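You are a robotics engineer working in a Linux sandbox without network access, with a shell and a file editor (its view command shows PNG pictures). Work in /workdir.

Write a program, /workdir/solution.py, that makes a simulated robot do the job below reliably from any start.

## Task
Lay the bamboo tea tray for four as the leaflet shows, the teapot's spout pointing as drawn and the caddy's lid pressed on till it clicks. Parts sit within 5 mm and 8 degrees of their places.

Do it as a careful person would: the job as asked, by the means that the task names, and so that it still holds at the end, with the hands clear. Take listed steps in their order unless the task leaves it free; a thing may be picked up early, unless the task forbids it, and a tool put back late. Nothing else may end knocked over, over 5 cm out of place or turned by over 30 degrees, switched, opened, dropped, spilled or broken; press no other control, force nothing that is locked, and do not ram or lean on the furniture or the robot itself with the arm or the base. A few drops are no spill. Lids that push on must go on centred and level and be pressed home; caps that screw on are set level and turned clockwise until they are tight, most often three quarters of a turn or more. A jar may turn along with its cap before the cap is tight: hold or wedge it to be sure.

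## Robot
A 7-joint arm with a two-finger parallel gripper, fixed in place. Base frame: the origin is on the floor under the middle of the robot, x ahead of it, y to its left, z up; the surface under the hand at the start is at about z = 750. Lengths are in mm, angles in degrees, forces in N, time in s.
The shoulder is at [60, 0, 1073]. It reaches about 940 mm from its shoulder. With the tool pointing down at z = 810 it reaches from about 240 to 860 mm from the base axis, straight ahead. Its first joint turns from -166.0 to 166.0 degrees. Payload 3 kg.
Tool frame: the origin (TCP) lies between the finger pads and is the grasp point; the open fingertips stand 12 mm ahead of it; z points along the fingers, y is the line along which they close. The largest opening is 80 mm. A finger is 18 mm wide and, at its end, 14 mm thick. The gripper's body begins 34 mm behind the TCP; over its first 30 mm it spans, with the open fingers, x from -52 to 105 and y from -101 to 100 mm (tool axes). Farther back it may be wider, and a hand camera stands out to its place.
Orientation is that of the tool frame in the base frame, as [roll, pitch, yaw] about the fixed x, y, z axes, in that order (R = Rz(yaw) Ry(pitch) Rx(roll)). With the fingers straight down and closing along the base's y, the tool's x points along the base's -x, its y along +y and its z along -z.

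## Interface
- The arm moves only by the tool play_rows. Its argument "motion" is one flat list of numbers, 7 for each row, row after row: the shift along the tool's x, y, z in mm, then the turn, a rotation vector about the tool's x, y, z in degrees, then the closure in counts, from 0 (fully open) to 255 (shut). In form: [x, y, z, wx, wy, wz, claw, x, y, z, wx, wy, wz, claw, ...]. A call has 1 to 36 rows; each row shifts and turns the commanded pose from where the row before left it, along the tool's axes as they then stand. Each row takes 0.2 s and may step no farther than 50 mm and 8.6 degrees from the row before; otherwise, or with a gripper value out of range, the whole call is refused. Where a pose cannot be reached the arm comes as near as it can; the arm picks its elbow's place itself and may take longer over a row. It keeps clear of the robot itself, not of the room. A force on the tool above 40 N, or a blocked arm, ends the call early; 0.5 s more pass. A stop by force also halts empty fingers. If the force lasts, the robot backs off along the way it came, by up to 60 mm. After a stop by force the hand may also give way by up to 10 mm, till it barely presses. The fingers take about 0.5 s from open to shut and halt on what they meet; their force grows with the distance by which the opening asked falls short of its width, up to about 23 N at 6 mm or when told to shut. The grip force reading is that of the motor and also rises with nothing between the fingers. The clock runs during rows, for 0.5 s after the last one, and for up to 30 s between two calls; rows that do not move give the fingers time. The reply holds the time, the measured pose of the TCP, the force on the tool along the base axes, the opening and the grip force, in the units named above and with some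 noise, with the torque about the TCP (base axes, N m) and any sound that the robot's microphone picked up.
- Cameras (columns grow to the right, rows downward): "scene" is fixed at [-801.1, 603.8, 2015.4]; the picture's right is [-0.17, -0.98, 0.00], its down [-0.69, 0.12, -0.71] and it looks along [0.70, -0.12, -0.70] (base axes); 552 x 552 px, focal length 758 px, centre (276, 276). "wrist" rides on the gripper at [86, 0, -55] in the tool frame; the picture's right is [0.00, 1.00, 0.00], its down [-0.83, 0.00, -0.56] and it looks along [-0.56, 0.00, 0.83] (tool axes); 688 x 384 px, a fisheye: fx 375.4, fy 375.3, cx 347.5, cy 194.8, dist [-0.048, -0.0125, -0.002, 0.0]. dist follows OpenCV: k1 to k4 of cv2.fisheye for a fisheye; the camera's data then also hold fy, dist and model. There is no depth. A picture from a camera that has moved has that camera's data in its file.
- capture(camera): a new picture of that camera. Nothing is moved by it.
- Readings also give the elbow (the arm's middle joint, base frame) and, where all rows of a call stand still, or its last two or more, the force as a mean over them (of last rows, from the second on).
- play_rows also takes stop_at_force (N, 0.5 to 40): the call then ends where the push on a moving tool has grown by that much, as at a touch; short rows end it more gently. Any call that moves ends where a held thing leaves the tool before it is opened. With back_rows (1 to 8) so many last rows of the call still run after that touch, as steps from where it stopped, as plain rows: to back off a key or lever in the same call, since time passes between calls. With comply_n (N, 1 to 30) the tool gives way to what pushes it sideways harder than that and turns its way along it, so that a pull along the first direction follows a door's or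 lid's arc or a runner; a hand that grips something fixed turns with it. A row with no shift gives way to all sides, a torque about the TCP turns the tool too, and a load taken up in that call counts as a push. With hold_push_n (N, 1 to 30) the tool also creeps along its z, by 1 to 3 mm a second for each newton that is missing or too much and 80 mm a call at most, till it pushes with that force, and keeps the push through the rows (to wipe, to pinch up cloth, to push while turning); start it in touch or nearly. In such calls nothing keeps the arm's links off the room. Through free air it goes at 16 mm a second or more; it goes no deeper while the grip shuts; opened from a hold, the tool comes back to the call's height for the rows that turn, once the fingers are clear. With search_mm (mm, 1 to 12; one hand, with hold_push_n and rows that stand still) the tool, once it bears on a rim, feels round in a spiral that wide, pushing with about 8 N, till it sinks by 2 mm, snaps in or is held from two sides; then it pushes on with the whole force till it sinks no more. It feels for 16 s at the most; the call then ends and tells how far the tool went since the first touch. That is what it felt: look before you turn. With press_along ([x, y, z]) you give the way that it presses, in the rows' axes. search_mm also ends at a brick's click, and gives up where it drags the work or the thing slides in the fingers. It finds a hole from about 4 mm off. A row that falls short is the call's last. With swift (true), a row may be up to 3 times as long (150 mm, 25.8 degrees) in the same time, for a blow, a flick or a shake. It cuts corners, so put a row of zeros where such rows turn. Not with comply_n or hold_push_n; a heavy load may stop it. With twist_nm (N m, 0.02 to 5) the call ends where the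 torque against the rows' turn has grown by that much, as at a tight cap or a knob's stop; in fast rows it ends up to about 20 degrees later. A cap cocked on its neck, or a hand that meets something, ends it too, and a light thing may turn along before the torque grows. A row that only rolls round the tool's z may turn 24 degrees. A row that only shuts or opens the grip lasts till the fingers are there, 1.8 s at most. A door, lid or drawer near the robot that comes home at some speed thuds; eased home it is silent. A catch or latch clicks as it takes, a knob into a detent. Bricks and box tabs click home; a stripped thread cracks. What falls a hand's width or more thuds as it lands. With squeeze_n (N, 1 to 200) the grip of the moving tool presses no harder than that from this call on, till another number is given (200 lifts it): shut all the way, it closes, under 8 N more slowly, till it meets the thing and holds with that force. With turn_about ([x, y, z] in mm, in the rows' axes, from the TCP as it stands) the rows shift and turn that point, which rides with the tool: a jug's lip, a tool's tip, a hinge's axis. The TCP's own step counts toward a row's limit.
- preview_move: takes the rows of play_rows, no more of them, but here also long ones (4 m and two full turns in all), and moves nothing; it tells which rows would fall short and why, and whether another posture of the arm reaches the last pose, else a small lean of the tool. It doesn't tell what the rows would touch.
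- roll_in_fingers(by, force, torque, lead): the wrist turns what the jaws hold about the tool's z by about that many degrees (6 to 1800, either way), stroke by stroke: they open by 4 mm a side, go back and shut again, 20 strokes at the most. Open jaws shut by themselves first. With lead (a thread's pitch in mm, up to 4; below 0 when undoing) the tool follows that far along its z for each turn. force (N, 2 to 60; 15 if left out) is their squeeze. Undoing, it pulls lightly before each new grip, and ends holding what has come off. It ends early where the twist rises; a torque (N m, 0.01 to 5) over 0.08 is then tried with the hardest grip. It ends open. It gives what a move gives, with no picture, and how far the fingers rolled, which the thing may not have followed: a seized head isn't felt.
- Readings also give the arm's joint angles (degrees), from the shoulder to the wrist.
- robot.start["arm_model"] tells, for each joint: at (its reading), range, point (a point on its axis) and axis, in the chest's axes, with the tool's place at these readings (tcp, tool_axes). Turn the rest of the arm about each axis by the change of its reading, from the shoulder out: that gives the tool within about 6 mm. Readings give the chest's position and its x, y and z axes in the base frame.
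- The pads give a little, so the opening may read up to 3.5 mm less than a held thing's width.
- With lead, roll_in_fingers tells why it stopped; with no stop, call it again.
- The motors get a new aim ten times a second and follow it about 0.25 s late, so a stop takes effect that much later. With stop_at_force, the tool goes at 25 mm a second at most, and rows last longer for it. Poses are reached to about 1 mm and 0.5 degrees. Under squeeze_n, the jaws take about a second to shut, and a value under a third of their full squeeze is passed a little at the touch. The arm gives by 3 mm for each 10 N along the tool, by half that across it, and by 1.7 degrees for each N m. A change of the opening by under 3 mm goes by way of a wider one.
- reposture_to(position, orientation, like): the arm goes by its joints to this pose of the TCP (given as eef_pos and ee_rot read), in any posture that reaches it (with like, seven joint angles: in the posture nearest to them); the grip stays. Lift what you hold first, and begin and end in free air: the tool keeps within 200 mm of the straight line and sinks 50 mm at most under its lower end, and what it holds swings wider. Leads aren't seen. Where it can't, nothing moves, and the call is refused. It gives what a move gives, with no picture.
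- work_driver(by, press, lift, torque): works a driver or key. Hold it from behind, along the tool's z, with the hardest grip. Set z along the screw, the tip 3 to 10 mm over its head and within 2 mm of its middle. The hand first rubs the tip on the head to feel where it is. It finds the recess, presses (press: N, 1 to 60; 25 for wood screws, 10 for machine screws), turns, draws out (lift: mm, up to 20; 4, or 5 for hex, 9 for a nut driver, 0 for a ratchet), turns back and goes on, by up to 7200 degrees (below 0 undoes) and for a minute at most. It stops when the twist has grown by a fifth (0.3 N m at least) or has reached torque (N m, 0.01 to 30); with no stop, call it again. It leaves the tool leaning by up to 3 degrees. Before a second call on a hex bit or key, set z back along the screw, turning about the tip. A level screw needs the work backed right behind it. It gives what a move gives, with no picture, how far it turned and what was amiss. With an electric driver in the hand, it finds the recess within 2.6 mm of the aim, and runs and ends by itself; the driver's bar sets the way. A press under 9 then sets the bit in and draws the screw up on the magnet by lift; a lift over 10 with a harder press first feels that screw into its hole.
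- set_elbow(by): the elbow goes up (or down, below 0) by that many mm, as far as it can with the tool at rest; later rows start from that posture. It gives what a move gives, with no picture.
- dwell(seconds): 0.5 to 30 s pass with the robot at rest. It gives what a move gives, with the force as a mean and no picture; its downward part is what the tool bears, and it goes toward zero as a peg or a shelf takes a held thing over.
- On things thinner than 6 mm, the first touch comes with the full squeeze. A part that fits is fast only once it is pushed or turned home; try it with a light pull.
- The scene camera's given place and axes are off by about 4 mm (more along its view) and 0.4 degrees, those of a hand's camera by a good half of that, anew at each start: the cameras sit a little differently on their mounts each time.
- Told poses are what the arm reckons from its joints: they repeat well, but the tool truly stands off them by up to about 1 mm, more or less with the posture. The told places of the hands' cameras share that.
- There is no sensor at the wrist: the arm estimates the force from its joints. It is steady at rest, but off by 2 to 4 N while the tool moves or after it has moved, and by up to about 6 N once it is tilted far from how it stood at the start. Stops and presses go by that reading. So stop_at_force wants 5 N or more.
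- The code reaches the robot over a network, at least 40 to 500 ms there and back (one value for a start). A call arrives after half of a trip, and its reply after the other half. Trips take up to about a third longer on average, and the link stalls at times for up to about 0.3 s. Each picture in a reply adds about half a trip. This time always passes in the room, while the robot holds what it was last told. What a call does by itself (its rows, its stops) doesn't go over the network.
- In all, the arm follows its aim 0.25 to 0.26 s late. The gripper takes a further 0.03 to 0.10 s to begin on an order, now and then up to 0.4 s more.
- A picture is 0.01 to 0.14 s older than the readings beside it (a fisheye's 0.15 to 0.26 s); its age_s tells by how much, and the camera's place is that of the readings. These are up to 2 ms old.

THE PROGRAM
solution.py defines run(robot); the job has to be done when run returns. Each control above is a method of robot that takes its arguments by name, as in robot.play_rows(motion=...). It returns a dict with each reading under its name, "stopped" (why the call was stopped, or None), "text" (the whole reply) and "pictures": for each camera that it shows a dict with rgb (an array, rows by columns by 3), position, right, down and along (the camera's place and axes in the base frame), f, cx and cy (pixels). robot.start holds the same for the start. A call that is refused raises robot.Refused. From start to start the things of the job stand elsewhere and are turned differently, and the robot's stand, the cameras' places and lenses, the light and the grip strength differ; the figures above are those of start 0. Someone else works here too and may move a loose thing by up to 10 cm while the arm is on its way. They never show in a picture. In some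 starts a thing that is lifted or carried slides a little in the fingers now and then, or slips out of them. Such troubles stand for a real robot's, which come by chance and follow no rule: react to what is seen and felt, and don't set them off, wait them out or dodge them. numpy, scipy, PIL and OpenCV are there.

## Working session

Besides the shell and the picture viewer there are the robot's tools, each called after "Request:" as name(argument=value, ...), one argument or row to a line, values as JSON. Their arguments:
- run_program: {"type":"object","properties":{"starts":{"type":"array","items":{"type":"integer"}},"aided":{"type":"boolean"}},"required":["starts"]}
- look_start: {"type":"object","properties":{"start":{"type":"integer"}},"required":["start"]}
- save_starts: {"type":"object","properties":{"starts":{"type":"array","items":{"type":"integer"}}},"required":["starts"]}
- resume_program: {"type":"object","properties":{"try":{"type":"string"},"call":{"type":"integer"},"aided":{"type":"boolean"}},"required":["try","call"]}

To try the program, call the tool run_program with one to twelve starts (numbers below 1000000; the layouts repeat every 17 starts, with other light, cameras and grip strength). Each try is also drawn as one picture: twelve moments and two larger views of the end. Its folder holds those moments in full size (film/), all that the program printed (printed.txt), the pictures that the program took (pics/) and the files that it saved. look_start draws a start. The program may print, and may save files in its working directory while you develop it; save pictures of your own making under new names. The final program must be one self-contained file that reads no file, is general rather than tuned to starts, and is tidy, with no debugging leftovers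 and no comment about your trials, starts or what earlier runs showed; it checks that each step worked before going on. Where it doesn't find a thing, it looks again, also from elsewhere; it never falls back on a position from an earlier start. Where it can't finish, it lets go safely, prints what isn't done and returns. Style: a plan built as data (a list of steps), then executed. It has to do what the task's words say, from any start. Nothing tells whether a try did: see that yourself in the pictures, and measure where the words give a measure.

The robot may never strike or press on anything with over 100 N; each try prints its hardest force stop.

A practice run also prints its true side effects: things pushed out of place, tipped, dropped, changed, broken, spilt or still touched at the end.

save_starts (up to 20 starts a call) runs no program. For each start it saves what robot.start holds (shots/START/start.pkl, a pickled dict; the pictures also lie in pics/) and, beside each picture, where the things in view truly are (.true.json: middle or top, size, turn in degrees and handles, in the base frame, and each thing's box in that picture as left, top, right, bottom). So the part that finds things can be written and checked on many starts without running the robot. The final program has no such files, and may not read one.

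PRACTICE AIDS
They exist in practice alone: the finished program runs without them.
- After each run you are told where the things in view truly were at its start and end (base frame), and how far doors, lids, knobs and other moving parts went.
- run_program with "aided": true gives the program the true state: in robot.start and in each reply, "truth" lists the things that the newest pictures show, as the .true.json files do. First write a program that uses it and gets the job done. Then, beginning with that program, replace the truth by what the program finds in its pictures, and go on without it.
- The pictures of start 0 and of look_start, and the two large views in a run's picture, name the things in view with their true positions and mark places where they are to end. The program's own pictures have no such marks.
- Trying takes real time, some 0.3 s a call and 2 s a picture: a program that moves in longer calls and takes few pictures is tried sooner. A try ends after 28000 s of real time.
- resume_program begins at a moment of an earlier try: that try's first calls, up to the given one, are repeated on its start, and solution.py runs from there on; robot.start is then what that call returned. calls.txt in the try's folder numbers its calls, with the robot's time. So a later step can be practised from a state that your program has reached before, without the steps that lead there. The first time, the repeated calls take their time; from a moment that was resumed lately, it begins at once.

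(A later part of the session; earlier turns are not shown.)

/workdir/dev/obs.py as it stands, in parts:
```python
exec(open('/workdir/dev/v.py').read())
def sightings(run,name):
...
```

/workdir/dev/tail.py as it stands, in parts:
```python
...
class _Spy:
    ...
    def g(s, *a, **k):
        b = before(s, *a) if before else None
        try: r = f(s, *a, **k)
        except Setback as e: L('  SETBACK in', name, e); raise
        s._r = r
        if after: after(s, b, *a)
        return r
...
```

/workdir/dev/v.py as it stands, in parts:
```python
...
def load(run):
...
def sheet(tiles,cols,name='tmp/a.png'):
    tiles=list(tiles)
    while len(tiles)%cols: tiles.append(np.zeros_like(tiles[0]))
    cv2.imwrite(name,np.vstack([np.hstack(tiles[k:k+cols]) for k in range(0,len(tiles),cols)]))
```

```bash
cd /workdir && cat src/f_job.py
```

```text
# ---------------------------------------------------------------- the job

CALIBRATION_LOOKS = ((0, -15, 340), (-85, 0, 220), (0, 8, 210), (85, 0, 220))  # turn, tilt, distance
SURVEY_SPOTS = ((-300, 110), (-470, -30), (-290, -140), (0, -170), (290, -130), (470, -20), (330, 150))
SURVEY_HALF = (660, 340)
LOOK_HEIGHT = 120.0
SEATED = 2.2  # a part that lands higher than this over its place stands on an edge
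SEATING_ROUNDS = (np.zeros((1, 3)), np.vstack([np.zeros(3), 0.9 * spokes(3), -1.6 * spokes(5), np.zeros(3)]))
DISH_DIP = 4.5  # degrees by which the dish goes in far edge first, so that the outer finger clears the tray
WITHIN = 2.6  # of its place, for a part to count as laid
WITHIN_TURN = 4.0
LAID_SEEN = 0.2  # least support of a part that is where it is expected
ATTEMPTS = 4


class Setback(Exception):
    """Something did not go as it should."""


class Job:
    def __init__(self, robot):
        self.robot = robot
        self.arm = Arm(robot)
        self.mount = NOMINAL_MOUNT
        self.room = None
        self.held = None  # a Part, with its pose in the tool frame
        self.origin = None  # the pose from which the latest part was to be taken

    # ---- looking

    def look(self):
        picture = self.robot.capture(camera='wrist')['pictures']['wrist']
        return View(picture, self.arm.tool, self.arm.opening, self.mount)

    def overview_pose(self, target, distance=330.0):
        """A reachable pose that looks at the target as nearly from above as may be."""
        for shortfall, tilt in product(range(0, 400, 50), range(-20, 25, 5)):
            nearer = target - shortfall * unit((target - self.arm.shoulder) * (1, 1, 0))
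            tool = look_pose(nearer, self.arm.outward(target), tilt, distance)
            if self.arm.stretch(tool) < 670:
                break
        return tool

    def locate_tray(self):
        arm = self.arm
        tray = find_tray(self.look())
        first = arm.outward(arm.position)
        for swing in (0, -35, 35, -70, 70, -105, 105):
            if tray is not None:
                return tray
            heading = np.clip(first + swing, -120, 120)
            arm.move(arm.high_pose(heading, -12), rest=True)
            tray = find_tray(self.look())
        raise Setback('the tray was not found')

    def survey(self):
        """Find the tray, calibrate the camera on it, then find everything round it."""
        arm = self.arm
        tray, views = self.locate_tray(), []
        middle = apply(tray, (0, -25, 0))
        for turn, tilt, distance in CALIBRATION_LOOKS:
            arm.move(look_pose(middle, arm.outward(middle) + turn, tilt, distance), rest=True)
            views.append(self.look())
        tray, self.mount, support = calibrate(views, fit_tray(views[:1], tray)[0], NOMINAL_MOUNT)
        if support < TRAY_SEEN:
            raise Setback('the pictures of the tray do not agree')
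        arm.move(self.overview_pose(middle))
        for x, y in SURVEY_SPOTS:
            arm.move(self.overview_pose(apply(tray, (x, y, -20))), rest=True)
            views.append(self.look())
        area = tray @ pose((0, 20, MAT_HEIGHT / 2 - TRAY_HEIGHT))
        self.room = Room(tray, find_leaflet(views, tray), find_mats(views, area, SURVEY_HALF),
                         find_parts([step.kind for step in PLAN], views, area, SURVEY_HALF, tray=tray))

    def take_stock(self, spots, centre, half):
        """Look at the spots, and bring up to date what is known of the loose parts in a rectangle round the centre."""
        room, views = self.room, []
        self.arm.set_opening(FULL_OPENING)
        for spot in spots:
            self.travel(self.overview_pose(spot))
            views.append(self.look())
        area = pose((*centre[:2], TABLE_Z + MAT_HEIGHT / 2), turn_of(room.tray))
        for part in list(room.loose):
            if (abs(apply(inverse(area), part.foot)[:2]) < half).all() and not self.refit(part, views, 5):
                room.loose.remove(part)
        room.loose += find_parts(room.missing(), views, area, np.add(half, 100), room.parts(), room.tray)

    def search_round(self, point):
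        centre = np.array([*point[:2], TABLE_Z + 12])
        aside = 70 * np.cross(UP, unit(centre - self.arm.shoulder))
        self.take_stock([centre + aside, centre - aside], centre, (150, 150))

    def search_everywhere(self):
        tray = self.room.tray
        self.take_stock([apply(tray, (x, y, -20)) for x, y in SURVEY_SPOTS], tray[:3, 3], SURVEY_HALF)

    def refit(self, part, views, span):
        """Measure a loose part anew. False if it is no longer there."""
        sink = self.room.floor_at(part.foot) - part.foot[2]
        guess = raised(part.pose, sink) if part.foot[2] < TABLE_Z + MAT_RIM_HEIGHT else part.pose
        found = fit_part(part.kind, guess, views, self.room.parts(part), span)
        if found.merit > PART_SEEN:
            part.pose = found.pose
        return found.merit > PART_SEEN

    def follow_tray(self, view):
        others = self.room.parts() + ([Part(self.held.kind, view.tool @ self.held.pose)] if self.held else [])
        tray, support = fit_tray([view], self.room.tray, others)
        if support < TRAY_SEEN:
            raise Setback('the tray is not where it was')
        self.room.move_tray(tray)

    # ---- moving

    def go(self, *goals, **options):
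        if not self.arm.move(*goals, **options):
            raise Setback(f"the arm was stopped on its way ({self.arm.reply['stopped']})")

    def travel(self, goal):
        """Go to the goal by way of the lowest height at which hand and load pass over everything."""
        arm, room = self.arm, self.room
        points = np.vstack(hand_points(FULL_OPENING if self.held is None else arm.opening))
        if self.held is not None:
            points = np.vstack([points, apply(self.held.pose, part_points(self.held.kind))])
        tallest = max([room.tray[2, 3]] + [part.foot[2] + part.kind.height for part in room.loose])
        for height in np.arange(min(arm.aim[2, 3], goal[2, 3]), 1120, 10):
            start, end = (raised(tool, max(height - tool[2, 3], 0)) for tool in (arm.aim, goal))
            swept = np.vstack([apply(tool, points) for tool in [start] + arm.path(start, end, 15)])
            if swept[:, 2].min() > tallest + 10 and room.clearance(swept) > 16:
                break
        stops = [start] * bool(start[2, 3] > arm.aim[2, 3]) + [end] * bool(end[2, 3] > goal[2, 3]) + [goal]
        self.go(*stops, pace=45 if self.held is None else 35, rest=True)

    def holding(self):
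        return self.held is not None and self.arm.opening > self.held.kind.width / 3

    def lower(self, goal, pace, force):
        """Go down to the goal slowly. False if something was met on the way."""
        free = self.arm.move(goal, pace=pace, stop_at_force=force)
        if self.held is not None and not self.holding():
            raise Setback(f'the {self.held.kind.name} slipped out')
        return free

    # ---- taking a part

    def take(self, part, place):
        arm, room, kind = self.arm, self.room, part.kind
        grip = choose_grip(arm, room, part, place)
        if grip is None:
            raise Setback(f'the {kind.name} is out of reach')
        over = kind.height - kind.grip_z + 12
        arm.set_opening(FULL_OPENING)
        self.travel(grip_pose(part, *grip) @ pose((0, 0, -LOOK_HEIGHT)))
        far = self.look()
        if not self.refit(part, [far], 6):
            raise Setback(f'the {kind.name} is not where it was')
        self.go(raised(grip_pose(part, *grip), over + 22), pace=25, rest=True)
        near = self.look()
        if not (self.refit(replace(part), [near], 2) and self.refit(part, [far, near], 1)):
            raise Setback(f'the {kind.name} has just been moved')
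        goal = grip_pose(part, *grip)
        arm.set_opening(spread_for(kind))
        self.go(raised(goal, over + 5), pace=8, rest=True)
        if not self.lower(goal, 3, 8):
            raise Setback(f'the fingers met something at the {kind.name}')
        arm.fingers(0)
        if not kind.width - 6 < arm.opening < kind.width + 3:
            raise Setback(f'the fingers shut on {arm.opening:.0f} mm, not on the {kind.name}')
        self.held = Part(kind, inverse(arm.tool) @ part.pose)
        self.held.pose[1, 3] = (inverse(goal) @ part.pose)[1, 3]
        self.origin = part.pose
        room.loose.remove(part)
        self.go(raised(arm.aim, 45 if kind.grip_r else 15), pace=5)
        if kind.grip_r:
            self.see_held(self.look())

    # ---- setting it down

    def see_held(self, view):
        """Measure how the part lies in the fingers, where it may have slid or swung."""
        held, kind = self.held, self.held.kind
        if not self.holding():
            raise Setback(f'the {kind.name} slipped out')
        pads = view.tool @ pose(UP * (FINGER_TIP if kind.grip_r else PAD_CENTRE))

        def fit(swing, slide):
            spread = (slide / 3, 0.5, slide / 3, 4 if kind.grip_r else 0.5, slide / 2, 2 if kind.grip_r or kind.tubes else 0.3)
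            trials = trial_grid((slide, slide / 8), (1, 1), (slide, slide / 8), (15, 1.5) if kind.grip_r else None, (4, 2))
            guess = pads @ pose(turn=(0, swing, 0)) @ inverse(pads) @ view.tool @ held.pose
            found, support = fit_pose([view], partial(part_outline, kind), guess, spread, trials, pivot=pads)
            return support - slide / 80, found

        held.merit, found = max([fit(0, 2)] + [fit(swing, 9) for swing in range(-24, 25, 8)], key=lambda fit: fit[0])
        if held.merit > PART_SEEN:
            held.pose = inverse(view.tool) @ found

    def release_pose(self, place):
        """The hand pose, near its present heading, that stands the held part on the place."""
        held, kind = self.held.pose, self.held.kind
        if not kind.tubes:
            place = pose(place[:3, 3], (0, 0, bearing((self.arm.aim @ held)[:3, 0])))
        goal = place @ inverse(held)
        if kind.grip_r:
            away = unit((place[:3, 3] - goal[:3, 3]) * (1, 1, 0))
            far_edge = place[:3, 3] + away * kind.profile[1][0]
            goal = pose(far_edge, DISH_DIP * np.cross(UP, away)) @ pose(-far_edge) @ goal
        return goal

    def hover_pose(self, goal, height):
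        """The pose over the goal with the held part's lowest point at this height."""
        return raised(goal, height - apply(goal @ self.held.pose, part_points(self.held.kind))[:, 2].min())

    def seat(self, place, brim, tries):
        """Lower the held part past the brim on to its place, at each of the tries till it sinks home.

        Gives the height over its place at which it stands.
        """
        arm, kind = self.arm, self.held.kind
        goal, proud = self.release_pose(place), None
        self.go(self.hover_pose(goal, brim + 5), pace=5, rest=True)
        if brim > place[2, 3] + 15:
            self.lower(raised(goal, 8), 2, 8)
        for aside in tries:
            aimed = pose(aside) @ goal
            if proud is not None:
                self.go(raised(aimed, proud + 2.5), pace=2)
            self.lower(raised(aimed, -0.5 if kind.grip_r else -6), 1, 6)
            proud = arm.position[2] - goal[2, 3]
            if proud < SEATED:
                break
        return proud

    def let_go(self):
        """Open the fingers without leaning on anything, and draw them up clear of the part."""
        arm, kind = self.arm, self.held.kind
        opening = spread_for(kind) - (0 if kind.tubes else 4)
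        tips = apply(arm.tool, hand_points(opening)[0])[:, 2].min() - self.room.floor_at(arm.position)
        arm.move(raised(arm.aim, max(arm.position[2] - arm.aim[2, 3], 0) + max(1 - tips, 0)))
        arm.fingers(opening)
        self.held = None
        way = kind.height - kind.grip_z + 20
        self.go(arm.aim @ pose((0, 0, -way)) if kind.grip_r else raised(arm.aim, way), pace=6)

    def set_down(self, step):
        arm, room = self.arm, self.room
        depth = RECESS_DEPTH if step.onto in RECESSES else room.laid[step.onto].kind.height - step.rise
        for tries in SEATING_ROUNDS:
            place = room.place_of(step)
            goal = choose_release(arm, room, step.kind, self.held.pose, place)
            if goal is None:
                raise Setback(f'the {step.kind.name} cannot be brought to its place as it is held')
            self.travel(self.hover_pose(goal, place[2, 3] + depth + 20))
            view = self.look()
            self.see_held(view)
            self.follow_tray(view)
            place = room.place_of(step)
            proud = self.seat(raised(place, step.press), place[2, 3] + depth, tries)
            if proud < SEATED:
                break
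        if not -4.5 < proud < 5.5:
            raise Setback(f'the {step.kind.name} came to rest {proud:.0f} mm over its place')
        self.let_go()

    def press(self, step, clicks):
        """Press the lid home with the fingertips, harder if need be, till more than so many clicks have been heard."""
        arm = self.arm
        top = hand_pose(self.room.place_of(step)[:3, 3] + UP * (step.kind.height + FINGER_TIP), heading_of(arm.aim))
        self.go(raised(arm.aim, 12), raised(top, 20), pace=15)
        arm.fingers(16)
        self.go(raised(top, 8), pace=4, rest=True)
        self.lower(raised(top, -16), 1, 18)
        if arm.clicks == clicks:
            self.lower(raised(arm.aim, -12), 1, 14)
        self.go(raised(top, 10), pace=4)
        if arm.clicks == clicks:
            raise Setback(f'the {step.kind.name} did not click')

    def check(self, step, views):
        """Enter the step's part as laid if the views show it on its place, else as loose if they show it near there."""
        room = self.room
        place = room.place_of(step)
        part = fit_part(step.kind, place, views, room.parts(), 8, trust=0.08)
        turn = abs(wrap(bearing(part.pose[:3, 0]) - bearing(place[:3, 0])))
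        if part.support > LAID_SEEN and apart(part.foot, place[:3, 3]) < WITHIN and turn < WITHIN_TURN:
            room.laid[step.part] = part
        elif part.support > PART_SEEN:
            room.loose.append(part)
        return step.part in room.laid

    def check_pose(self, step):
        """A pose that looks down on the step's place, from the side of the spout if there is one."""
        arm, place = self.arm, self.room.place_of(step)
        heading = bearing(place[:3, 1]) if step.kind.tubes else heading_of(arm.aim)
        return hand_pose(place[:3, 3] + UP * (step.kind.height + LOOK_HEIGHT), heading)

    def lay(self, step):
        """One try at a step, from finding its part to seeing it on its place."""
        arm, room = self.arm, self.room
        if step.kind in room.missing():
            self.search_everywhere()
        place = room.place_of(step)
        parts = [part for part in room.loose if part.kind is step.kind]
        if not parts:
            raise Setback(f'the {step.kind.name} was not found')
        if arm.contorted:
            self.travel(arm.high_pose(arm.outward(arm.position)))
            arm.straighten()
        self.take(min(parts, key=lambda part: apart(part.foot, place[:3, 3])), place)
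        clicks = arm.clicks
        self.set_down(step)
        if step.press:
            self.press(step, clicks)
        self.go(raised(arm.aim, 20))
        arm.set_opening(FULL_OPENING)
        self.travel(self.check_pose(step))
        view = self.look()
        self.follow_tray(view)
        if not self.check(step, [view]):
            raise Setback(f'the {step.kind.name} does not sit on its place')

    def put_back(self):
        """Stand the held part where it was taken from."""
        goal = choose_release(self.arm, self.room, self.held.kind, self.held.pose, self.origin)
        self.travel(raised(goal, 15))
        self.lower(raised(goal, -6), 1, 6)
        kind = self.held.kind
        self.let_go()
        self.room.loose.append(Part(kind, self.origin))

    def recover(self):
        """Free the hand after a setback, and see how things stand."""
        arm = self.arm
        if self.holding():
            self.put_back()
        point = arm.position
        self.held = None
        arm.fingers(arm.opening + 10)
        self.go(raised(arm.aim, 60), pace=10)
        self.search_round(point)

    def work(self, plan):
        tries = Counter()
        for step in plan:
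            while step.part not in self.room.laid and tries[step] < ATTEMPTS and step.onto in (*RECESSES, *self.room.laid):
                tries[step] += 1
                try:
                    self.lay(step)
                except Setback as setback:
                    print(f'{step.part}: {setback}')
                    if 'not found' in str(setback):
                        break
                    self.recover()


def run(robot):
    job = Job(robot)
    job.survey()
    job.work(PLAN)
```

```bash
cd /workdir && cat dev/tail.py dev/sum.py dev/sh.sh dev/tr.py dev/h.py dev/v.py; ls runs
```

```text
# ======== DEV
import pickle, traceback, time
np.set_printoptions(precision=1, suppress=True, linewidth=200)
_out = open('log.txt', 'w'); _looks = []; _fits = []; _trays = []; _n = [0]
def L(*a): print(*a, file=_out, flush=True)
def P(T): return f'{T[:3, 3]}{turn_of(T)}'
class _Spy:
    def __init__(s, r): s._r = r; s.start = r.start; s.Refused = r.Refused
    def __getattr__(s, name):
        def call(**kw):
            rep = getattr(s._r, name)(**kw); _n[0] += 1
            if name == 'capture':
                _looks.append(dict(pic=dict(rep['pictures']['wrist'], rgb=None), truth=rep.get('truth'), call=_n[0]))
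            else:
                extra = [l for l in rep['text'].split('\n') if l.split(':')[0] not in ('clock', 'eef_pos', 'ee_rot', 'contact_force', 'wrist_torque', 'opening', 'grip_force', 'joint angles', 'elbow', "joints allow a turn about the tool's z of", 'chest position', 'chest axes', 'stops so far')]
                L(f"    #{_n[0]} {name[:4]} n{len(kw.get('motion', [])) // 7} t{rep.get('clock')} p{rep.get('eef_pos')} F{rep.get('contact_force')} o{rep.get('opening')} g{rep.get('grip_force')} J{np.round(rep.get('joint angles', [])).astype(int)}", ' '.join(extra).replace("the force on the tool changed by as much as was asked; the commanded pose now lies on the row's line, as far along as the tool got", 'TOUCH').replace('(the readings are from after the stop); the commanded pose is now the measured one', '[reset]'))
            return rep
        return call
_look = Job.look
def look(s):
    v = _look(s); v.id = len(_looks) - 1; _looks[-1].update(tool=v.tool, opening=s.arm.opening, mount=s.mount); return v
Job.look = look
def _wrap(name, before=None, after=None):
    f = getattr(Job, name)
    def g(s, *a, **k):
        b = before(s, *a) if before else None
        try: r = f(s, *a, **k)
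        except Setback as e: L('  SETBACK in', name, e); raise
        s._r = r
        if after: after(s, b, *a)
        return r
    setattr(Job, name, g)
def _rec(tag, kind, guess, found, ids, others=()): _fits.append((tag, kind.name, guess, found, ids, [(p.kind.name, p.pose.copy()) for p in others]))
_fit_part = fit_part
def fit_part(kind, guess, views, others=(), *a, **k):
    r = _fit_part(kind, guess, views, others, *a, **k)
    if k.get('trust', 1):
        L(f'  fit {kind.name} v{[v.id for v in views]} merit {r.merit if 'trust' not in k else r.support:.2f} at {r.foot} d{r.foot - guess[:3, 3]} {turn_of(inverse(guess) @ r.pose)}'); _rec('fit', kind, guess, r.pose, [v.id for v in views], others)
    return r
_choose_grip = choose_grip
def choose_grip(arm, room, part, *a):
    g = _choose_grip(arm, room, part, *a)
    if g: T = grip_pose(part, *g); L(f'  grip {np.array(g)} gap {room.hand_clearance(T, spread_for(part.kind), part):.1f} stretch {arm.stretch(T):.0f} twist {arm.twist(T):.0f}')
    return g
def _held(s, b, *a):
    L(f'  held v{len(_looks) - 1} merit {s.held.merit:.2f} foot d{s.held.foot - b[:3, 3]} turn {turn_of(s.held.pose @ inverse(b))} o{s.arm.opening}'); _rec('held', s.held.kind, s.arm.tool @ b, s.arm.tool @ s.held.pose, [len(_looks) - 1])
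_wrap('see_held', lambda s, *a: s.held.pose.copy(), _held)
_wrap('lay', lambda s, step: L('STEP', step.part, 'call', _n[0], 'cpu', round(time.process_time())))
_wrap('seat', lambda s, *a: _n[0], lambda s, b, *a: L('  short', round(s._r, 1), 'calls', _n[0] - b))
_wrap('take'); _wrap('set_down')
_wrap('follow_tray', lambda s, v: s.room.tray, lambda s, b, v: (_trays.append((v.id, s.room.tray)), np.abs(b - s.room.tray).max() > 1 and L('  TRAY moved', P(inverse(b) @ s.room.tray))))
_wrap('take_stock', None, lambda s, b, *a: L('  stock missing', [k.name for k in s.room.missing()]))
_wrap('survey', None, lambda s, b: L('tray', P(s.room.tray), 'mount', P(inverse(NOMINAL_MOUNT) @ s.mount), 'leaf', P(inverse(s.room.tray) @ s.room.leaflet), 'mats', [P(inverse(s.room.tray) @ m) for m in s.room.mats], len(s.room.loose), min((round(p.merit, 2), p.kind.name) for p in s.room.loose)))
_run = run
def run(robot):
    try: _run(_Spy(robot))
    except Exception: L(traceback.format_exc(-2)); print('CRASH')
    pickle.dump((_looks, _fits), open('dev.pkl', 'wb')); pickle.dump(_trays, open('trays.pkl', 'wb'))
import sys,re
for run in sys.argv[1:]:
    print('==',run)
    step='';line=[]
    for l in open(run+'/log.txt'):
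        l=l.rstrip()
        if l.startswith('STEP'): step=l[5:].split(' call')[0]
        elif l.startswith('  short'):
            a=l.split();line.append(f'{step[:3]}{step[-1]} {a[1]}/{a[3]}')
        elif l.startswith('    #'):
            t=re.sub(r'.*J\[[^]]*\] ?','',l);t=re.sub(r'mean force: \[[^]]*\]','',t);t=re.sub(r'stopped in row \d+: TOUCH','',t).strip()
            if t: print(' ',step,re.sub(r' J\[.*','',l.strip()),t[:220])
        elif l.startswith('  held'):
            v=[float(x) for x in re.findall(r'-?\d+\.\d*',l)]
            if v[0]<.45 or max(map(abs,v[1:4]))>2 or max(map(abs,v[4:7]))>3: print(' ',step,l.strip())
        elif l.startswith('  fit'):
            v=[float(x) for x in re.findall(r'-?\d+\.\d*',l)]
            if v[0]<.38 or max(map(abs,v[4:7]))>2: print(l[:110])
        elif l.startswith('  grip'):
            if float(re.search(r'gap (\S+)',l)[1])<2.5: print(' ',step,l.strip())
        elif l.startswith('tray'): print('  ',l[-45:])
        else: print(' ',step,l[:200])
    if '-q' not in sys.argv: print('  ',' '.join(line))
#!/bin/bash
# run from to
sed -n "/$2/,/$3/p" runs/$1/log.txt | sed -E 's/ J\[[^]]*\]//; s/play //; s/^ +//; s/ t[0-9.]+ p/ /; s/, / /g; s/stopped in row/stop/; s/mean force.*\]//' | cut -c1-${4:-170}
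import pickle,sys
looks,fits=pickle.load(open(sys.argv[1]+'/dev.pkl','rb'))
last={}
for i,l in enumerate(looks):
    o=[]
    T=l['truth']
    if isinstance(T,dict): T=T.get('things') or sum([v if isinstance(v,list) else v.get('things',[]) for v in T.values()],[])
    for t in T or []:
        key=(t['name'],tuple(t['centre']),t['tilt'])
        if key not in last and i>11 and 740<t['centre'][2]: o.append(f"{t['name']} {[int(c) for c in t['centre']]} t{t['tilt']} {[int(c) for c in t['foot_top_z']]}")
        last[key]=1
    if o: print(i,l['call'],'; '.join(o))
import glob,pickle,json,time,re,sys
exec(compile(''.join(open(f).read() for f in sorted(glob.glob('/workdir/src/*.py'))),'ALL','exec'))
KINDS = list(dict.fromkeys(step.kind for step in PLAN))
np.set_printoptions(precision=2,suppress=True,linewidth=200)
def truth(n):
    T=[]
    for c in('scene','wrist'):
        for t in json.load(open(f'/workdir/shots/{n%17}/pics/000_{c}.true.json'))['things']:
            if t['centre'] not in [u['centre'] for u in T]: T.append(t)
    return T
exec(open('/workdir/dev/h.py').read())
K={k.name:k for k in KINDS}
def load(run):
    looks,fits=pickle.load(open(run+'/dev.pkl','rb'))
    files=sorted(glob.glob(run+'/pics/*_wrist.png'))
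    files=files[len(files)-len(looks):]
    cache={}
    def view(i):
        if i not in cache:
            l=looks[i];rgb=cv2.imread(files[i])[...,::-1]
            v=View(dict(l['pic'],rgb=rgb),l['tool'],l['opening'],l['mount'] if i>12 else looks[-1]['mount']);v.raw=rgb;v.id=i;v.truth=l['truth'];v.opening=l['opening'];cache[i]=v
        return cache[i]
    return view,fits,looks
def tile(v,kind,T,size=400,draw=True,margin=1.5):
    c=apply(T,UP*kind.height/2);px=v.project(c[None])[0]
    r=margin*np.hypot(kind.radius,kind.height/2)*v.focal[0]/np.linalg.norm(v.eye-c)
    s=size/(2*r);M=np.array([[s,0,size/2-s*px[0]],[0,s,size/2-s*px[1]]])
    im=cv2.warpAffine(np.ascontiguousarray(v.raw[...,::-1]),M,(size,size),flags=cv2.INTER_CUBIC)
    im=(255*(im/255.)**0.7).astype(np.uint8)
    if draw:
        p,_=part_outline(kind,apply(inverse(T),v.eye));q=v.project(apply(T,p))
        for u in q[v.shows(q)]@M[:,:2].T+M[:,2]: cv2.circle(im,tuple(np.round(u).astype(int).tolist()),1,(0,255,0),-1)
    cv2.putText(im,str(v.id),(3,14),0,0.5,(0,0,255),1)
    return im
def sheet(tiles,cols,name='tmp/a.png'):
    tiles=list(tiles)
    while len(tiles)%cols: tiles.append(np.zeros_like(tiles[0]))
    cv2.imwrite(name,np.vstack([np.hstack(tiles[k:k+cols]) for k in range(0,len(tiles),cols)]))
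002_start0
003_start0
004_start1
005_start10
005_start11
005_start12
005_start13
005_start2
005_start6
006_start0
007_start0
008_start1
008_start10
008_start13
008_start6
009_start19
009_start20
009_start21
009_start22
009_start24
009_start25
009_start26
009_start27
```

```bash
cd /workdir && ls runs/009_start19 runs/009_start19/film; python3 dev/sum.py runs/009_start19 runs/009_start26 runs/009_start22 | cut -c1-220; python3 dev/tr.py runs/009_start19 | tail -20;  python3 dev/tr.py runs/009_start26 | tail -24; python3 dev/tr.py runs/009_start22 | tail
```

```text
runs/009_start19:
calls.txt
dev.pkl
film
film.png
log.txt
pics
printed.txt
solution.py
trays.pkl

runs/009_start19/film:
00_0s.png
01_30s.png
02_69s.png
03_94s.png
04_121s.png
05_152s.png
06_181s.png
07_231s.png
08_287s.png
09_360s.png
10_450s.png
11_553s.png
== runs/009_start19
   . -21.][-0. -0.  0.]'] 16 (0.5, 'teapot lid')
  pot dish held v14 merit 0.71 foot d[-0.3  5.6  8.9] turn [-14.6  -0.8   0.1] o8.0
  pot dish held v15 merit 0.69 foot d[0.6 2.8 4.5] turn [-5.9  0.   0.9] o7.0
  pitcher #125 play n34 t231.1 p[602.1, 329.7, 946.2] F[-2.2, -1.0, 0.2] o0.0 g33.7 heard: thud stopped in row 20: the held thing left the tool; the commanded pose is now the measured one
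  pitcher   SETBACK in set_down the arm was stopped on its way (stopped in row 20: the held thing left the tool; the commanded pose is now the measured one)
  pitcher   SETBACK in lay the arm was stopped on its way (stopped in row 20: the held thing left the tool; the commanded pose is now the measured one)
  pitcher   stock missing ['pitcher']
  pitcher   stock missing ['pitcher']
  pitcher   SETBACK in lay the pitcher was not found
  caddy lid #164 play n26 t297.2 p[574.4, 14.3, 858.1] F[-0.4, 1.0, 1.1] o16.0 g0.0 heard: snap
  fit coaster v[57] merit -0.26 at [ 473.  -149.8  754. ] d[-1.8  2.3  0. ] [-0. -0. -0.]
  coaster 3   SETBACK in take the coaster has just been moved
  coaster 3   SETBACK in lay the coaster has just been moved
  fit coaster v[58, 59] merit -0.27 at [ 470.7 -154.8  754. ] d[-4.  -2.7 -0. ] [-0. -0. -0.]
  coaster 3   stock missing ['pitcher']
   poth -0.5/2 teat 0.3/2 infr 2.1/3 tead 1.2/2 cady 0.4/2 cadd 1.8/2 coa1 1.0/2 coa2 0.7/2 coa3 0.3/2 coa4 0.7/2 grep 0.6/2 whip 0.1/2 blup 0.3/2 yelp -0.2/2
== runs/009_start26
    -21. ][ 0. -0. -0.]'] 16 (0.44, 'white cup')
  pot dish held v14 merit 0.64 foot d[-0.9  4.   6. ] turn [-10.   -0.6  -0.9] o7.2
  teapot held v19 merit 0.31 foot d[0.8 0.1 0.7] turn [ 0.  -0.1 -0. ] o77.4
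  teapot   SETBACK in lay the teapot does not sit on its place
  teapot   stock missing []
  caddy lid #177 play n26 t341.7 p[622.3, -37.0, 858.8] F[0.4, -1.0, 2.6] o15.9 g0.8 heard: snap
  strainer #190 play n27 t363.6 p[638.7, 490.3, 919.5] F[2.9, -0.8, 2.0] o0.0 g21.6 heard: thud stopped in row 11: the held thing left the tool; the commanded pose is now the measured one
  strainer   SETBACK in set_down the arm was stopped on its way (stopped in row 11: the held thing left the tool; the commanded pose is now the measured one)
  strainer   SETBACK in lay the arm was stopped on its way (stopped in row 11: the held thing left the tool; the commanded pose is now the measured one)
  strainer   stock missing []
  fit strainer v[51] merit 0.27 at [570.1 555.1 750. ] d[-0.1 -3.2  0. ] [ 0. -0. -0.]
  strainer   SETBACK in take the strainer is not where it was
  strainer   SETBACK in lay the strainer is not where it was
  fit strainer v[52, 53] merit 0.33 at [568.5 561.8 750. ] d[-1.6  3.4  0. ] [ 0. -0.  0.]
  strainer   stock missing []
  fit strainer v[54] merit 0.25 at [568.5 561.9 750. ] d[-0.   0.1 -0. ] [-0. -0. -0.]
  strainer   SETBACK in take the strainer is not where it was
  strainer   SETBACK in lay the strainer is not where it was
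  fit strainer v[55, 56] merit 0.34 at [568.7 562.1 750. ] d[0.2 0.3 0. ] [-0. -0. -0.]
  strainer   stock missing []
  fit strainer v[57] merit 0.28 at [568.2 559.5 750. ] d[-0.5 -2.5 -0. ] [-0.  0.  0.]
  strainer   SETBACK in take the strainer is not where it was
  strainer   SETBACK in lay the strainer is not where it was
  fit strainer v[58, 59] merit 0.33 at [568.1 561.2 750. ] d[-0.6 -0.9  0. ] [-0.  0.  0.]
  strainer   stock missing []
  fit white cup v[80] merit 0.61 at [ 762.5 -344.   750. ] d[ 2.5  0.3 -0. ] [ 0.  0. -0.]
   poth -0.5/2 teat 0.9/2 teat -0.3/2 infr 1.3/3 tead 1.8/2 cady 0.2/2 pitr 0.8/2 cadd 1.8/2 coa1 0.7/2 coa2 0.9/2 coa3 0.6/2 coa4 0.4/2 grep 0.9/2 whip 0.7/2 blup 0.4/2 yelp 0.7/2
== runs/009_start22
     -21. ][ 0. -0. -0.]'] 16 (0.51, 'blue cup')
  pot dish held v14 merit 0.70 foot d[-0.3  6.   9.5] turn [-16.   -0.8   0.1] o7.8
  caddy lid grip [45. -5.  1.] gap -1.0 stretch 605 twist -22
  caddy lid held v39 merit 0.42 foot d[ 1.2 -0.4  0.3] turn [-0.5 -0.6 -0. ] o53.5
  caddy lid held v40 merit 0.43 foot d[ 0.2 -0.2 -0.1] turn [-0.1  1.5 -0. ] o53.5
  caddy lid   SETBACK in set_down the caddy lid came to rest 7 mm over its place
  caddy lid   SETBACK in lay the caddy lid came to rest 7 mm over its place
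  caddy lid #169 play n22 t325.8 p[534.8, 347.1, 914.2] F[0.8, 2.0, -0.6] o0.0 g16.4 stopped in row 5: the held thing left the tool; the commanded pose is now the measured one
  caddy lid Traceback (most recent call last):
  caddy lid   File "solution.py", line 1396, in g
  caddy lid     try: r = f(s, *a, **k)
  caddy lid              ~^^^^^^^^^^^^
  caddy lid   File "solution.py", line 1270, in set_down
  caddy lid     raise Setback(f'the {step.kind.name} came to rest {proud:.0f} mm over its place')
  caddy lid <run_path>.Setback: the caddy lid came to rest 7 mm over its place
  caddy lid 
  caddy lid During handling of the above exception, another exception occurred:
  caddy lid 
  caddy lid Traceback (most recent call last):
  caddy lid   File "solution.py", line 1141, in travel
  caddy lid     self.go(*stops, pace=45 if self.held is None else 35, rest=True)
  caddy lid     ~~~~~~~^^^^^^^^^^^^^^^^^^^^^^^^^^^^^^^^^^^^^^^^^^^^^^^^^^^^^^^^^
  caddy lid   File "solution.py", line 1126, in go
  caddy lid     raise Setback(f"the arm was stopped on its way ({self.arm.reply['stopped']})")
  caddy lid <run_path>.Setback: the arm was stopped on its way (stopped in row 5: the held thing left the tool; the commanded pose is now the measured one)
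  caddy lid 
   poth -0.2/2 teat -0.2/2 infr 1.0/3 tead 1.4/2 cady 0.1/2 pitr 0.6/2 cadd 7.6/2 cadd 7.5/20
32 116 tea caddy [573, 14, 809] t0 [778, 840]
35 129 tea pitcher [476, 462, 781] t88 [740, 822]
47 168 tea caddy [574, 14, 809] t0 [778, 840]
50 178 coaster [462, 258, 808] t0 [801, 815]
51 186 coaster [464, 258, 784] t0 [778, 791]
54 196 coaster [463, 176, 808] t0 [801, 815]
55 204 coaster [463, 176, 784] t0 [778, 791]
57 208 coaster [384, -148, 760] t0 [754, 767]
62 224 coaster [461, 95, 808] t0 [801, 814]
63 232 coaster [461, 94, 784] t0 [778, 791]
66 242 coaster [460, 13, 808] t0 [802, 815]
67 250 coaster [461, 12, 784] t0 [778, 791]
70 260 tea cup [463, 258, 827] t1 [810, 845]
71 268 teapot [571, 231, 811] t0 [783, 840]; coaster [464, 259, 784] t0 [778, 791]; tea cup [464, 259, 804] t0 [787, 821]
74 278 tea cup [463, 176, 826] t0 [809, 844]
75 286 tea cup [463, 177, 804] t0 [787, 821]; coaster [463, 177, 784] t0 [778, 791]
78 296 tea cup [462, 95, 827] t1 [809, 845]
79 304 tea cup [462, 94, 804] t0 [787, 821]
82 314 tea cup [460, 12, 827] t0 [810, 845]
83 322 tea cup [461, 13, 804] t0 [787, 821]
33 114 teapot lid [617, 182, 884] t0 [869, 900]
34 122 pot dish [616, 182, 786] t0 [778, 795]; teapot [617, 181, 811] t0 [783, 840]; teapot lid [618, 182, 858] t0 [842, 874]
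37 132 tea caddy [620, -36, 832] t0 [801, 863]
38 140 tea caddy [622, -37, 809] t0 [778, 840]
41 150 tea pitcher [622, 54, 834] t0 [803, 865]
42 158 tea pitcher [621, 54, 809] t0 [778, 840]
47 183 caddy lid [623, -37, 839] t0 [831, 846]
49 194 tea strainer [571, 564, 760] t180 [750, 771]
62 230 coaster [509, 206, 809] t0 [802, 815]
63 238 coaster [510, 207, 784] t0 [778, 791]
66 248 coaster [510, 125, 807] t0 [800, 813]
67 256 coaster [510, 125, 784] t0 [778, 791]
70 266 coaster [509, 43, 808] t0 [801, 815]
71 274 coaster [510, 42, 784] t0 [778, 791]
74 284 coaster [510, -39, 808] t0 [801, 814]
75 292 coaster [510, -39, 784] t0 [778, 791]
78 302 tea cup [510, 208, 827] t1 [810, 845]
79 310 tea cup [510, 208, 804] t0 [787, 821]
82 320 tea cup [509, 126, 827] t0 [809, 844]
83 328 tea cup [510, 126, 804] t0 [787, 821]
86 338 tea cup [509, 43, 828] t0 [810, 845]
87 346 tea cup [511, 126, 804] t0 [787, 821]; tea cup [510, 43, 804] t0 [787, 821]
90 356 tea cup [509, -39, 828] t0 [811, 846]
91 364 tea cup [509, -39, 804] t0 [787, 821]
23 71 infuser [377, 493, 883] t0 [860, 907]
24 80 infuser [377, 493, 827] t1 [803, 851]
27 90 teapot lid [378, 494, 884] t0 [868, 900]
28 98 infuser [378, 493, 827] t0 [804, 850]; teapot lid [378, 495, 858] t0 [843, 874]
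31 108 tea caddy [535, 343, 833] t0 [802, 864]
32 116 tea caddy [535, 344, 809] t0 [778, 840]
35 126 tea pitcher [473, 407, 833] t0 [801, 864]
36 134 tea pitcher [472, 407, 809] t0 [778, 840]
39 144 tea strainer [248, 668, 764] t0 [754, 775]; caddy lid [537, 345, 864] t9 [851, 877]
40 148 tea caddy [535, 345, 809] t0 [778, 840]; caddy lid [537, 346, 863] t9 [849, 876]
```

```bash
cd /workdir && cat > tmp/s1.py <<'E'
exec(open('/workdir/dev/v.py').read())
ims=[]
for run,ids in (('runs/009_start22',(37,38,39,40)),('runs/009_start19',(35,36)),('runs/009_start26',(49,51))):
    view,fits,looks=load(run)
    for i in ids:
        im=np.ascontiguousarray(view(i).raw[...,::-1]);cv2.putText(im,run[-2:]+' '+str(i),(3,14),0,0.5,(0,0,255),1);ims.append(im)
sheet(ims,2)
E
python3 tmp/s1.py; bash dev/sh.sh 009_start22 'STEP caddy lid' 'short' 
```

```text
STEP caddy lid call 134 cpu 18
grip [45. -5.  1.] gap -1.0 stretch 605 twist -22
#135 n10 [327.3 624.1 888.0] F[1.9 0.6 0.4] o79.8 g0.1 
fit caddy lid v[37] merit 0.61 at [318.8 615.9 754. ] d[-0.4  0.1  0. ] [-0. -0.  0.]
#137 n7 [319.3 616.6 803.6] F[0.4 0.7 0.7] o79.8 g0.0 
fit caddy lid v[38] merit 0.50 at [318.2 615.8 754. ] d[-0.5 -0.2  0. ] [ 0. -0.  0.]
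fit caddy lid v[37 38] merit 0.59 at [318.4 615.6 754. ] d[-0.4 -0.3  0. ] [ 0. -0.  0.]
#139 n6 [319.2 616.3 786.5] F[-0.2 1.7 1.6] o66.9 g0.1 
#140 n8 [319.5 615.9 769.7] F[-0.1 2.0 1.3] o66.9 g0.2 
#141 n2 [319.6 615.8 770.0] F[0.2 1.4 0.0] o56.3 g20.4 
#142 n5 [319.2 616.4 784.0] F[0.6 0.3 -1.9] o56.3 g20.8 
#143 n22 [536.7 343.8 876.7] F[0.6 1.3 1.2] o53.5 g20.8 
held v39 merit 0.42 foot d[ 1.2 -0.4  0.3] turn [-0.5 -0.6 -0. ] o53.5
#145 n7 [537.1 344.7 861.5] F[1.1 1.4 1.3] o53.5 g21.1 
#146 n23 [537.3 344.8 854.5] F[-0.1 0.4 1.2] o53.5 g21.0 stop 12: TOUCH
short 7.6 calls 2
```

View /workdir/tmp/a.png

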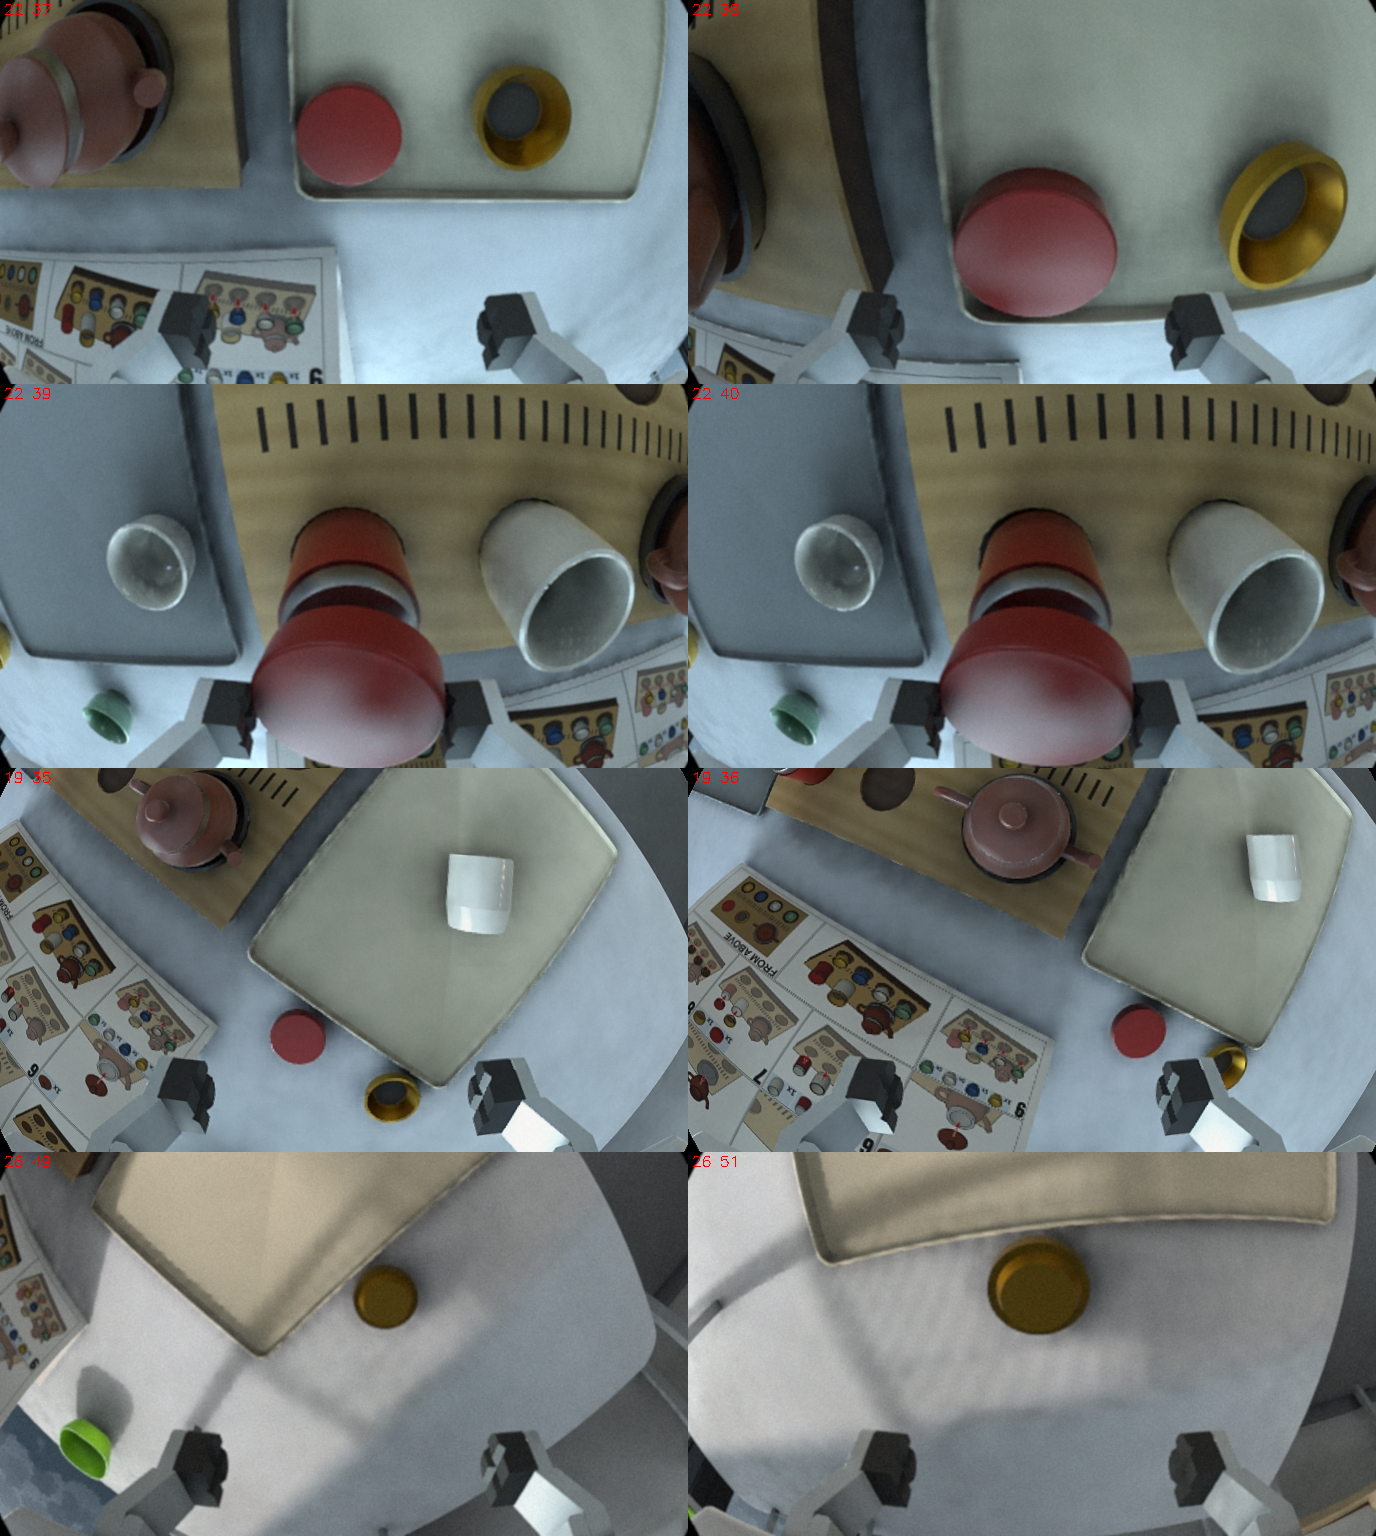

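```bash
cd /workdir && bash dev/sh.sh 009_start24 'STEP pot dish' 'STEP teapot' 120 | grep -v '^fit' | head -40; bash dev/sh.sh 009_start26 'held v19' 'STEP infuser' 130 | grep -v '^#'; python3 - <<'E'
import re,glob,collections
d=collections.defaultdict(list)
for f in sorted(glob.glob('runs/00[89]*/log.txt')):
    for l in open(f):
        if l.startswith('STEP'): s=re.sub(r' \d|green |white |blue |yellow ','',l[5:].split(' call')[0]); first=None
        m=re.search(r' n2 .* o([\d.]+) g([\d.]+)',l)
        if m and first is None and float(m[2])>10: first=float(m[1])
        if l.startswith('  held'): d[s].append((first,float(l.split(' o')[-1]),float(l.split()[3])))
import numpy as np
for k,v in d.items():
    v=np.array(v);print(k,np.percentile(v[:,0],[0,10,50,90,100]),np.percentile(v[:,1],[0,50,100]),np.percentile(v[:,2],[0,10,50]).round(2))
import pickle
s=pickle.load(open('shots/0/start.pkl','rb'));print(s['arm_model'])
E
```

```text
STEP pot dish call 24 cpu 11
grip [22.5  0.   1. ] gap 26.5 stretch 270 twist 1
#25 n16 [362.5 149.1 884.4] F[-0.5 1.6 -0.1] o79.9 g0.0 
#27 n7 [372.7 126.6 800.5] F[-1.8 1.3 2.2] o79.9 g0.1 
#29 n6 [373.0 127.0 783.5] F[0.0 1.6 0.5] o21.8 g0.1 
#30 n8 [372.6 126.9 767.7] F[-0.1 -0.4 1.2] o21.8 g0.0 stop 8: TOUCH
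SETBACK in take the fingers met something at the pot dish
SETBACK in lay the fingers met something at the pot dish
#31 n2 [372.6 126.8 768.5] F[-0.7 -0.9 4.2] o31.4 g0.1 
#32 n8 [372.8 126.7 827.7] F[0.0 0.4 -0.2] o31.7 g0.0 
#33 n8 [370.6 184.8 1008.8] F[-0.7 1.6 -0.6] o79.7 g0.1 
#35 n6 [411.2 83.8 1008.7] F[-0.6 2.0 1.6] o79.7 g0.2 
stock missing []
STEP pot dish call 36 cpu 12
grip [22.5  0.   1. ] gap 26.6 stretch 271 twist 1
#37 n7 [362.9 149.2 884.5] F[0.5 -1.2 -0.1] o79.7 g0.1 
#39 n7 [372.6 126.8 800.8] F[0.4 -0.2 -0.2] o79.7 g0.0 
#41 n6 [372.9 126.8 783.5] F[-0.4 0.5 1.2] o22.1 g0.1 
#42 n8 [372.7 126.7 767.9] F[0.2 1.3 0.7] o22.1 g0.0 stop 8: TOUCH
SETBACK in take the fingers met something at the pot dish
SETBACK in lay the fingers met something at the pot dish
#43 n2 [372.4 126.6 768.5] F[-2.0 0.0 5.0] o31.7 g0.1 
#44 n8 [372.2 126.8 827.3] F[0.7 1.6 0.1] o32.2 g0.0 
#45 n8 [370.5 184.6 1008.7] F[-1.1 2.9 -0.6] o79.9 g0.2 
#47 n6 [411.0 82.6 1008.7] F[0.1 2.7 -0.1] o79.9 g0.1 
stock missing []
STEP pot dish call 48 cpu 12
grip [22.5  0.   1. ] gap 26.6 stretch 271 twist 1
#49 n7 [363.1 148.8 884.6] F[2.0 -1.2 1.7] o79.9 g0.1 
#51 n7 [372.4 125.7 800.2] F[-0.3 -0.3 0.2] o79.9 g0.1 
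#53 n6 [372.4 126.5 784.0] F[0.3 0.1 1.2] o21.8 g0.0 
#54 n8 [372.0 126.9 767.5] F[-0.9 1.1 3.6] o21.6 g0.0 
#55 n2 [372.3 126.5 767.8] F[-1.2 0.5 2.9] o11.5 g21.2 
#56 n11 [372.1 126.8 811.8] F[-0.1 2.2 0.2] o9.6 g20.8 
held v22 merit 0.78 foot d[-1.   3.4  5.9] turn [-8.9 -0.2 -1.1] o9.6
#58 n17 [606.8 212.5 819.3] F[-1.2 -0.3 0.6] o9.6 g20.8 
held v23 merit 0.68 foot d[0.1 0.4 0.8] turn [-1.2  0.   0.1] o9.6
#60 n4 [607.3 210.9 811.9] F[0.2 1.4 0.2] o9.6 g20.7 
#61 n12 [607.9 210.5 802.3] F[-1.4 -0.3 2.8] o9.6 g20.8 
short -0.4 calls 2
held v19 merit 0.31 foot d[0.8 0.1 0.7] turn [ 0.  -0.1 -0. ] o77.4
short 0.9 calls 2
fit teapot v[20] merit 0.56 at [616.2 183.3 782.6] d[0.1 1.2 0. ] [-0.  -0.   4.3]
SETBACK in lay the teapot does not sit on its place
fit teapot v[21 22] merit 0.60 at [616.3 183.4 782.6] d[ 0.1  0.  -0. ] [-0.  -0.  -0.1]
stock missing []
STEP teapot call 67 cpu 15
grip [94.2  0.   1. ] gap 6.2 stretch 501 twist 76
fit teapot v[23] merit 0.58 at [616.6 183.6 782.7] d[0.3 0.3 0. ] [-0.  -0.  -0.1]
fit teapot v[24] merit 0.52 at [616.  183.2 782.7] d[-0.6 -0.4  0. ] [ 0.   0.  -0.6]
fit teapot v[23 24] merit 0.53 at [616.5 183.5 782.7] d[-0.1 -0.2  0.1] [ 0. -0. -0.]
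held v25 merit 0.51 foot d[0.6 0.  0. ] turn [-0.1  0.8  0.1] o77.5
short -0.3 calls 2
fit teapot v[26] merit 0.57 at [616.9 182.4 782.7] d[0.4 0.2 0. ] [-0.   0.   0.2]
STEP infuser call 85 cpu 15
pot dish [ 8.1   8.4   9.55 10.3  11.5 ] [6.8 7.8 9.6] [0.54 0.57 0.65]
teapot [74.6  75.09 77.5  77.59 77.7 ] [74.6  77.45 77.7 ] [0.17 0.31 0.5 ]
infuser [53.5 53.7 54.6 54.9 55.2] [53.5 54.6 55.2] [0.59 0.61 0.63]
teapot lid [14.3  14.4  14.55 14.69 14.9 ] [14.3  14.45 14.9 ] [0.5  0.52 0.57]
caddy [50.  50.2 50.4 50.6 50.7] [50.  50.4 50.7] [0.72 0.75 0.8 ]
pitcher [53.9  54.26 55.3  56.   56.  ] [53.9 55.3 56. ] [0.54 0.54 0.62]
caddy lid [53.2  53.6  53.85 56.12 56.3 ] [53.2  53.75 54.5 ] [0.42 0.44 0.71]
strainer [56.2  56.34 56.9  57.66 57.8 ] [56.2 56.9 57.8] [0.68 0.69 0.74]
coaster [53.9 54.2 54.7 55.  55.2] [53.9  54.65 55.2 ] [0.58 0.63 0.72]
cup [46.4  46.7  47.85 48.51 48.7 ] [46.4  47.75 48.7 ] [0.52 0.6  0.66]
{'at': [43.46, -16.9, 0.17, 140.72, 0.06, 56.11, 43.58], 'range': [[-164.0, 164.0], [-99.0, 99.0], [-164.0, 164.0], [6.0, 174.0], [-164.0, 164.0], [-33.0, 179.0], [-209.0, 119.0]], 'point': [[60.0, 0.0, 0.0], [60.0, 0.0, 0.0], [-6.7, -63.2, 302.4], [50.5, -8.7, 326.3], [314.7, 242.9, 181.1], [314.7, 242.9, 181.1], [378.6, 303.7, 74.2]], 'axis': [[0.0, 0.0, 1.0], [-0.6878, 0.7259, 0.0], [-0.211, -0.2, 0.9568], [-0.6899, 0.724, -0.0008], [0.6018, 0.5728, -0.5566], [-0.6895, 0.7243, 0.0], [0.0009, 0.0008, -1.0]], 'slides': [False, False, False, False, False, False, False], 'tcp': [378.7, 303.8, -25.8], 'tool_axes': [[-1.0, -0.0001, -0.0009], [-0.0001, 1.0, 0.0008], [0.0009, 0.0008, -1.0]]}
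```

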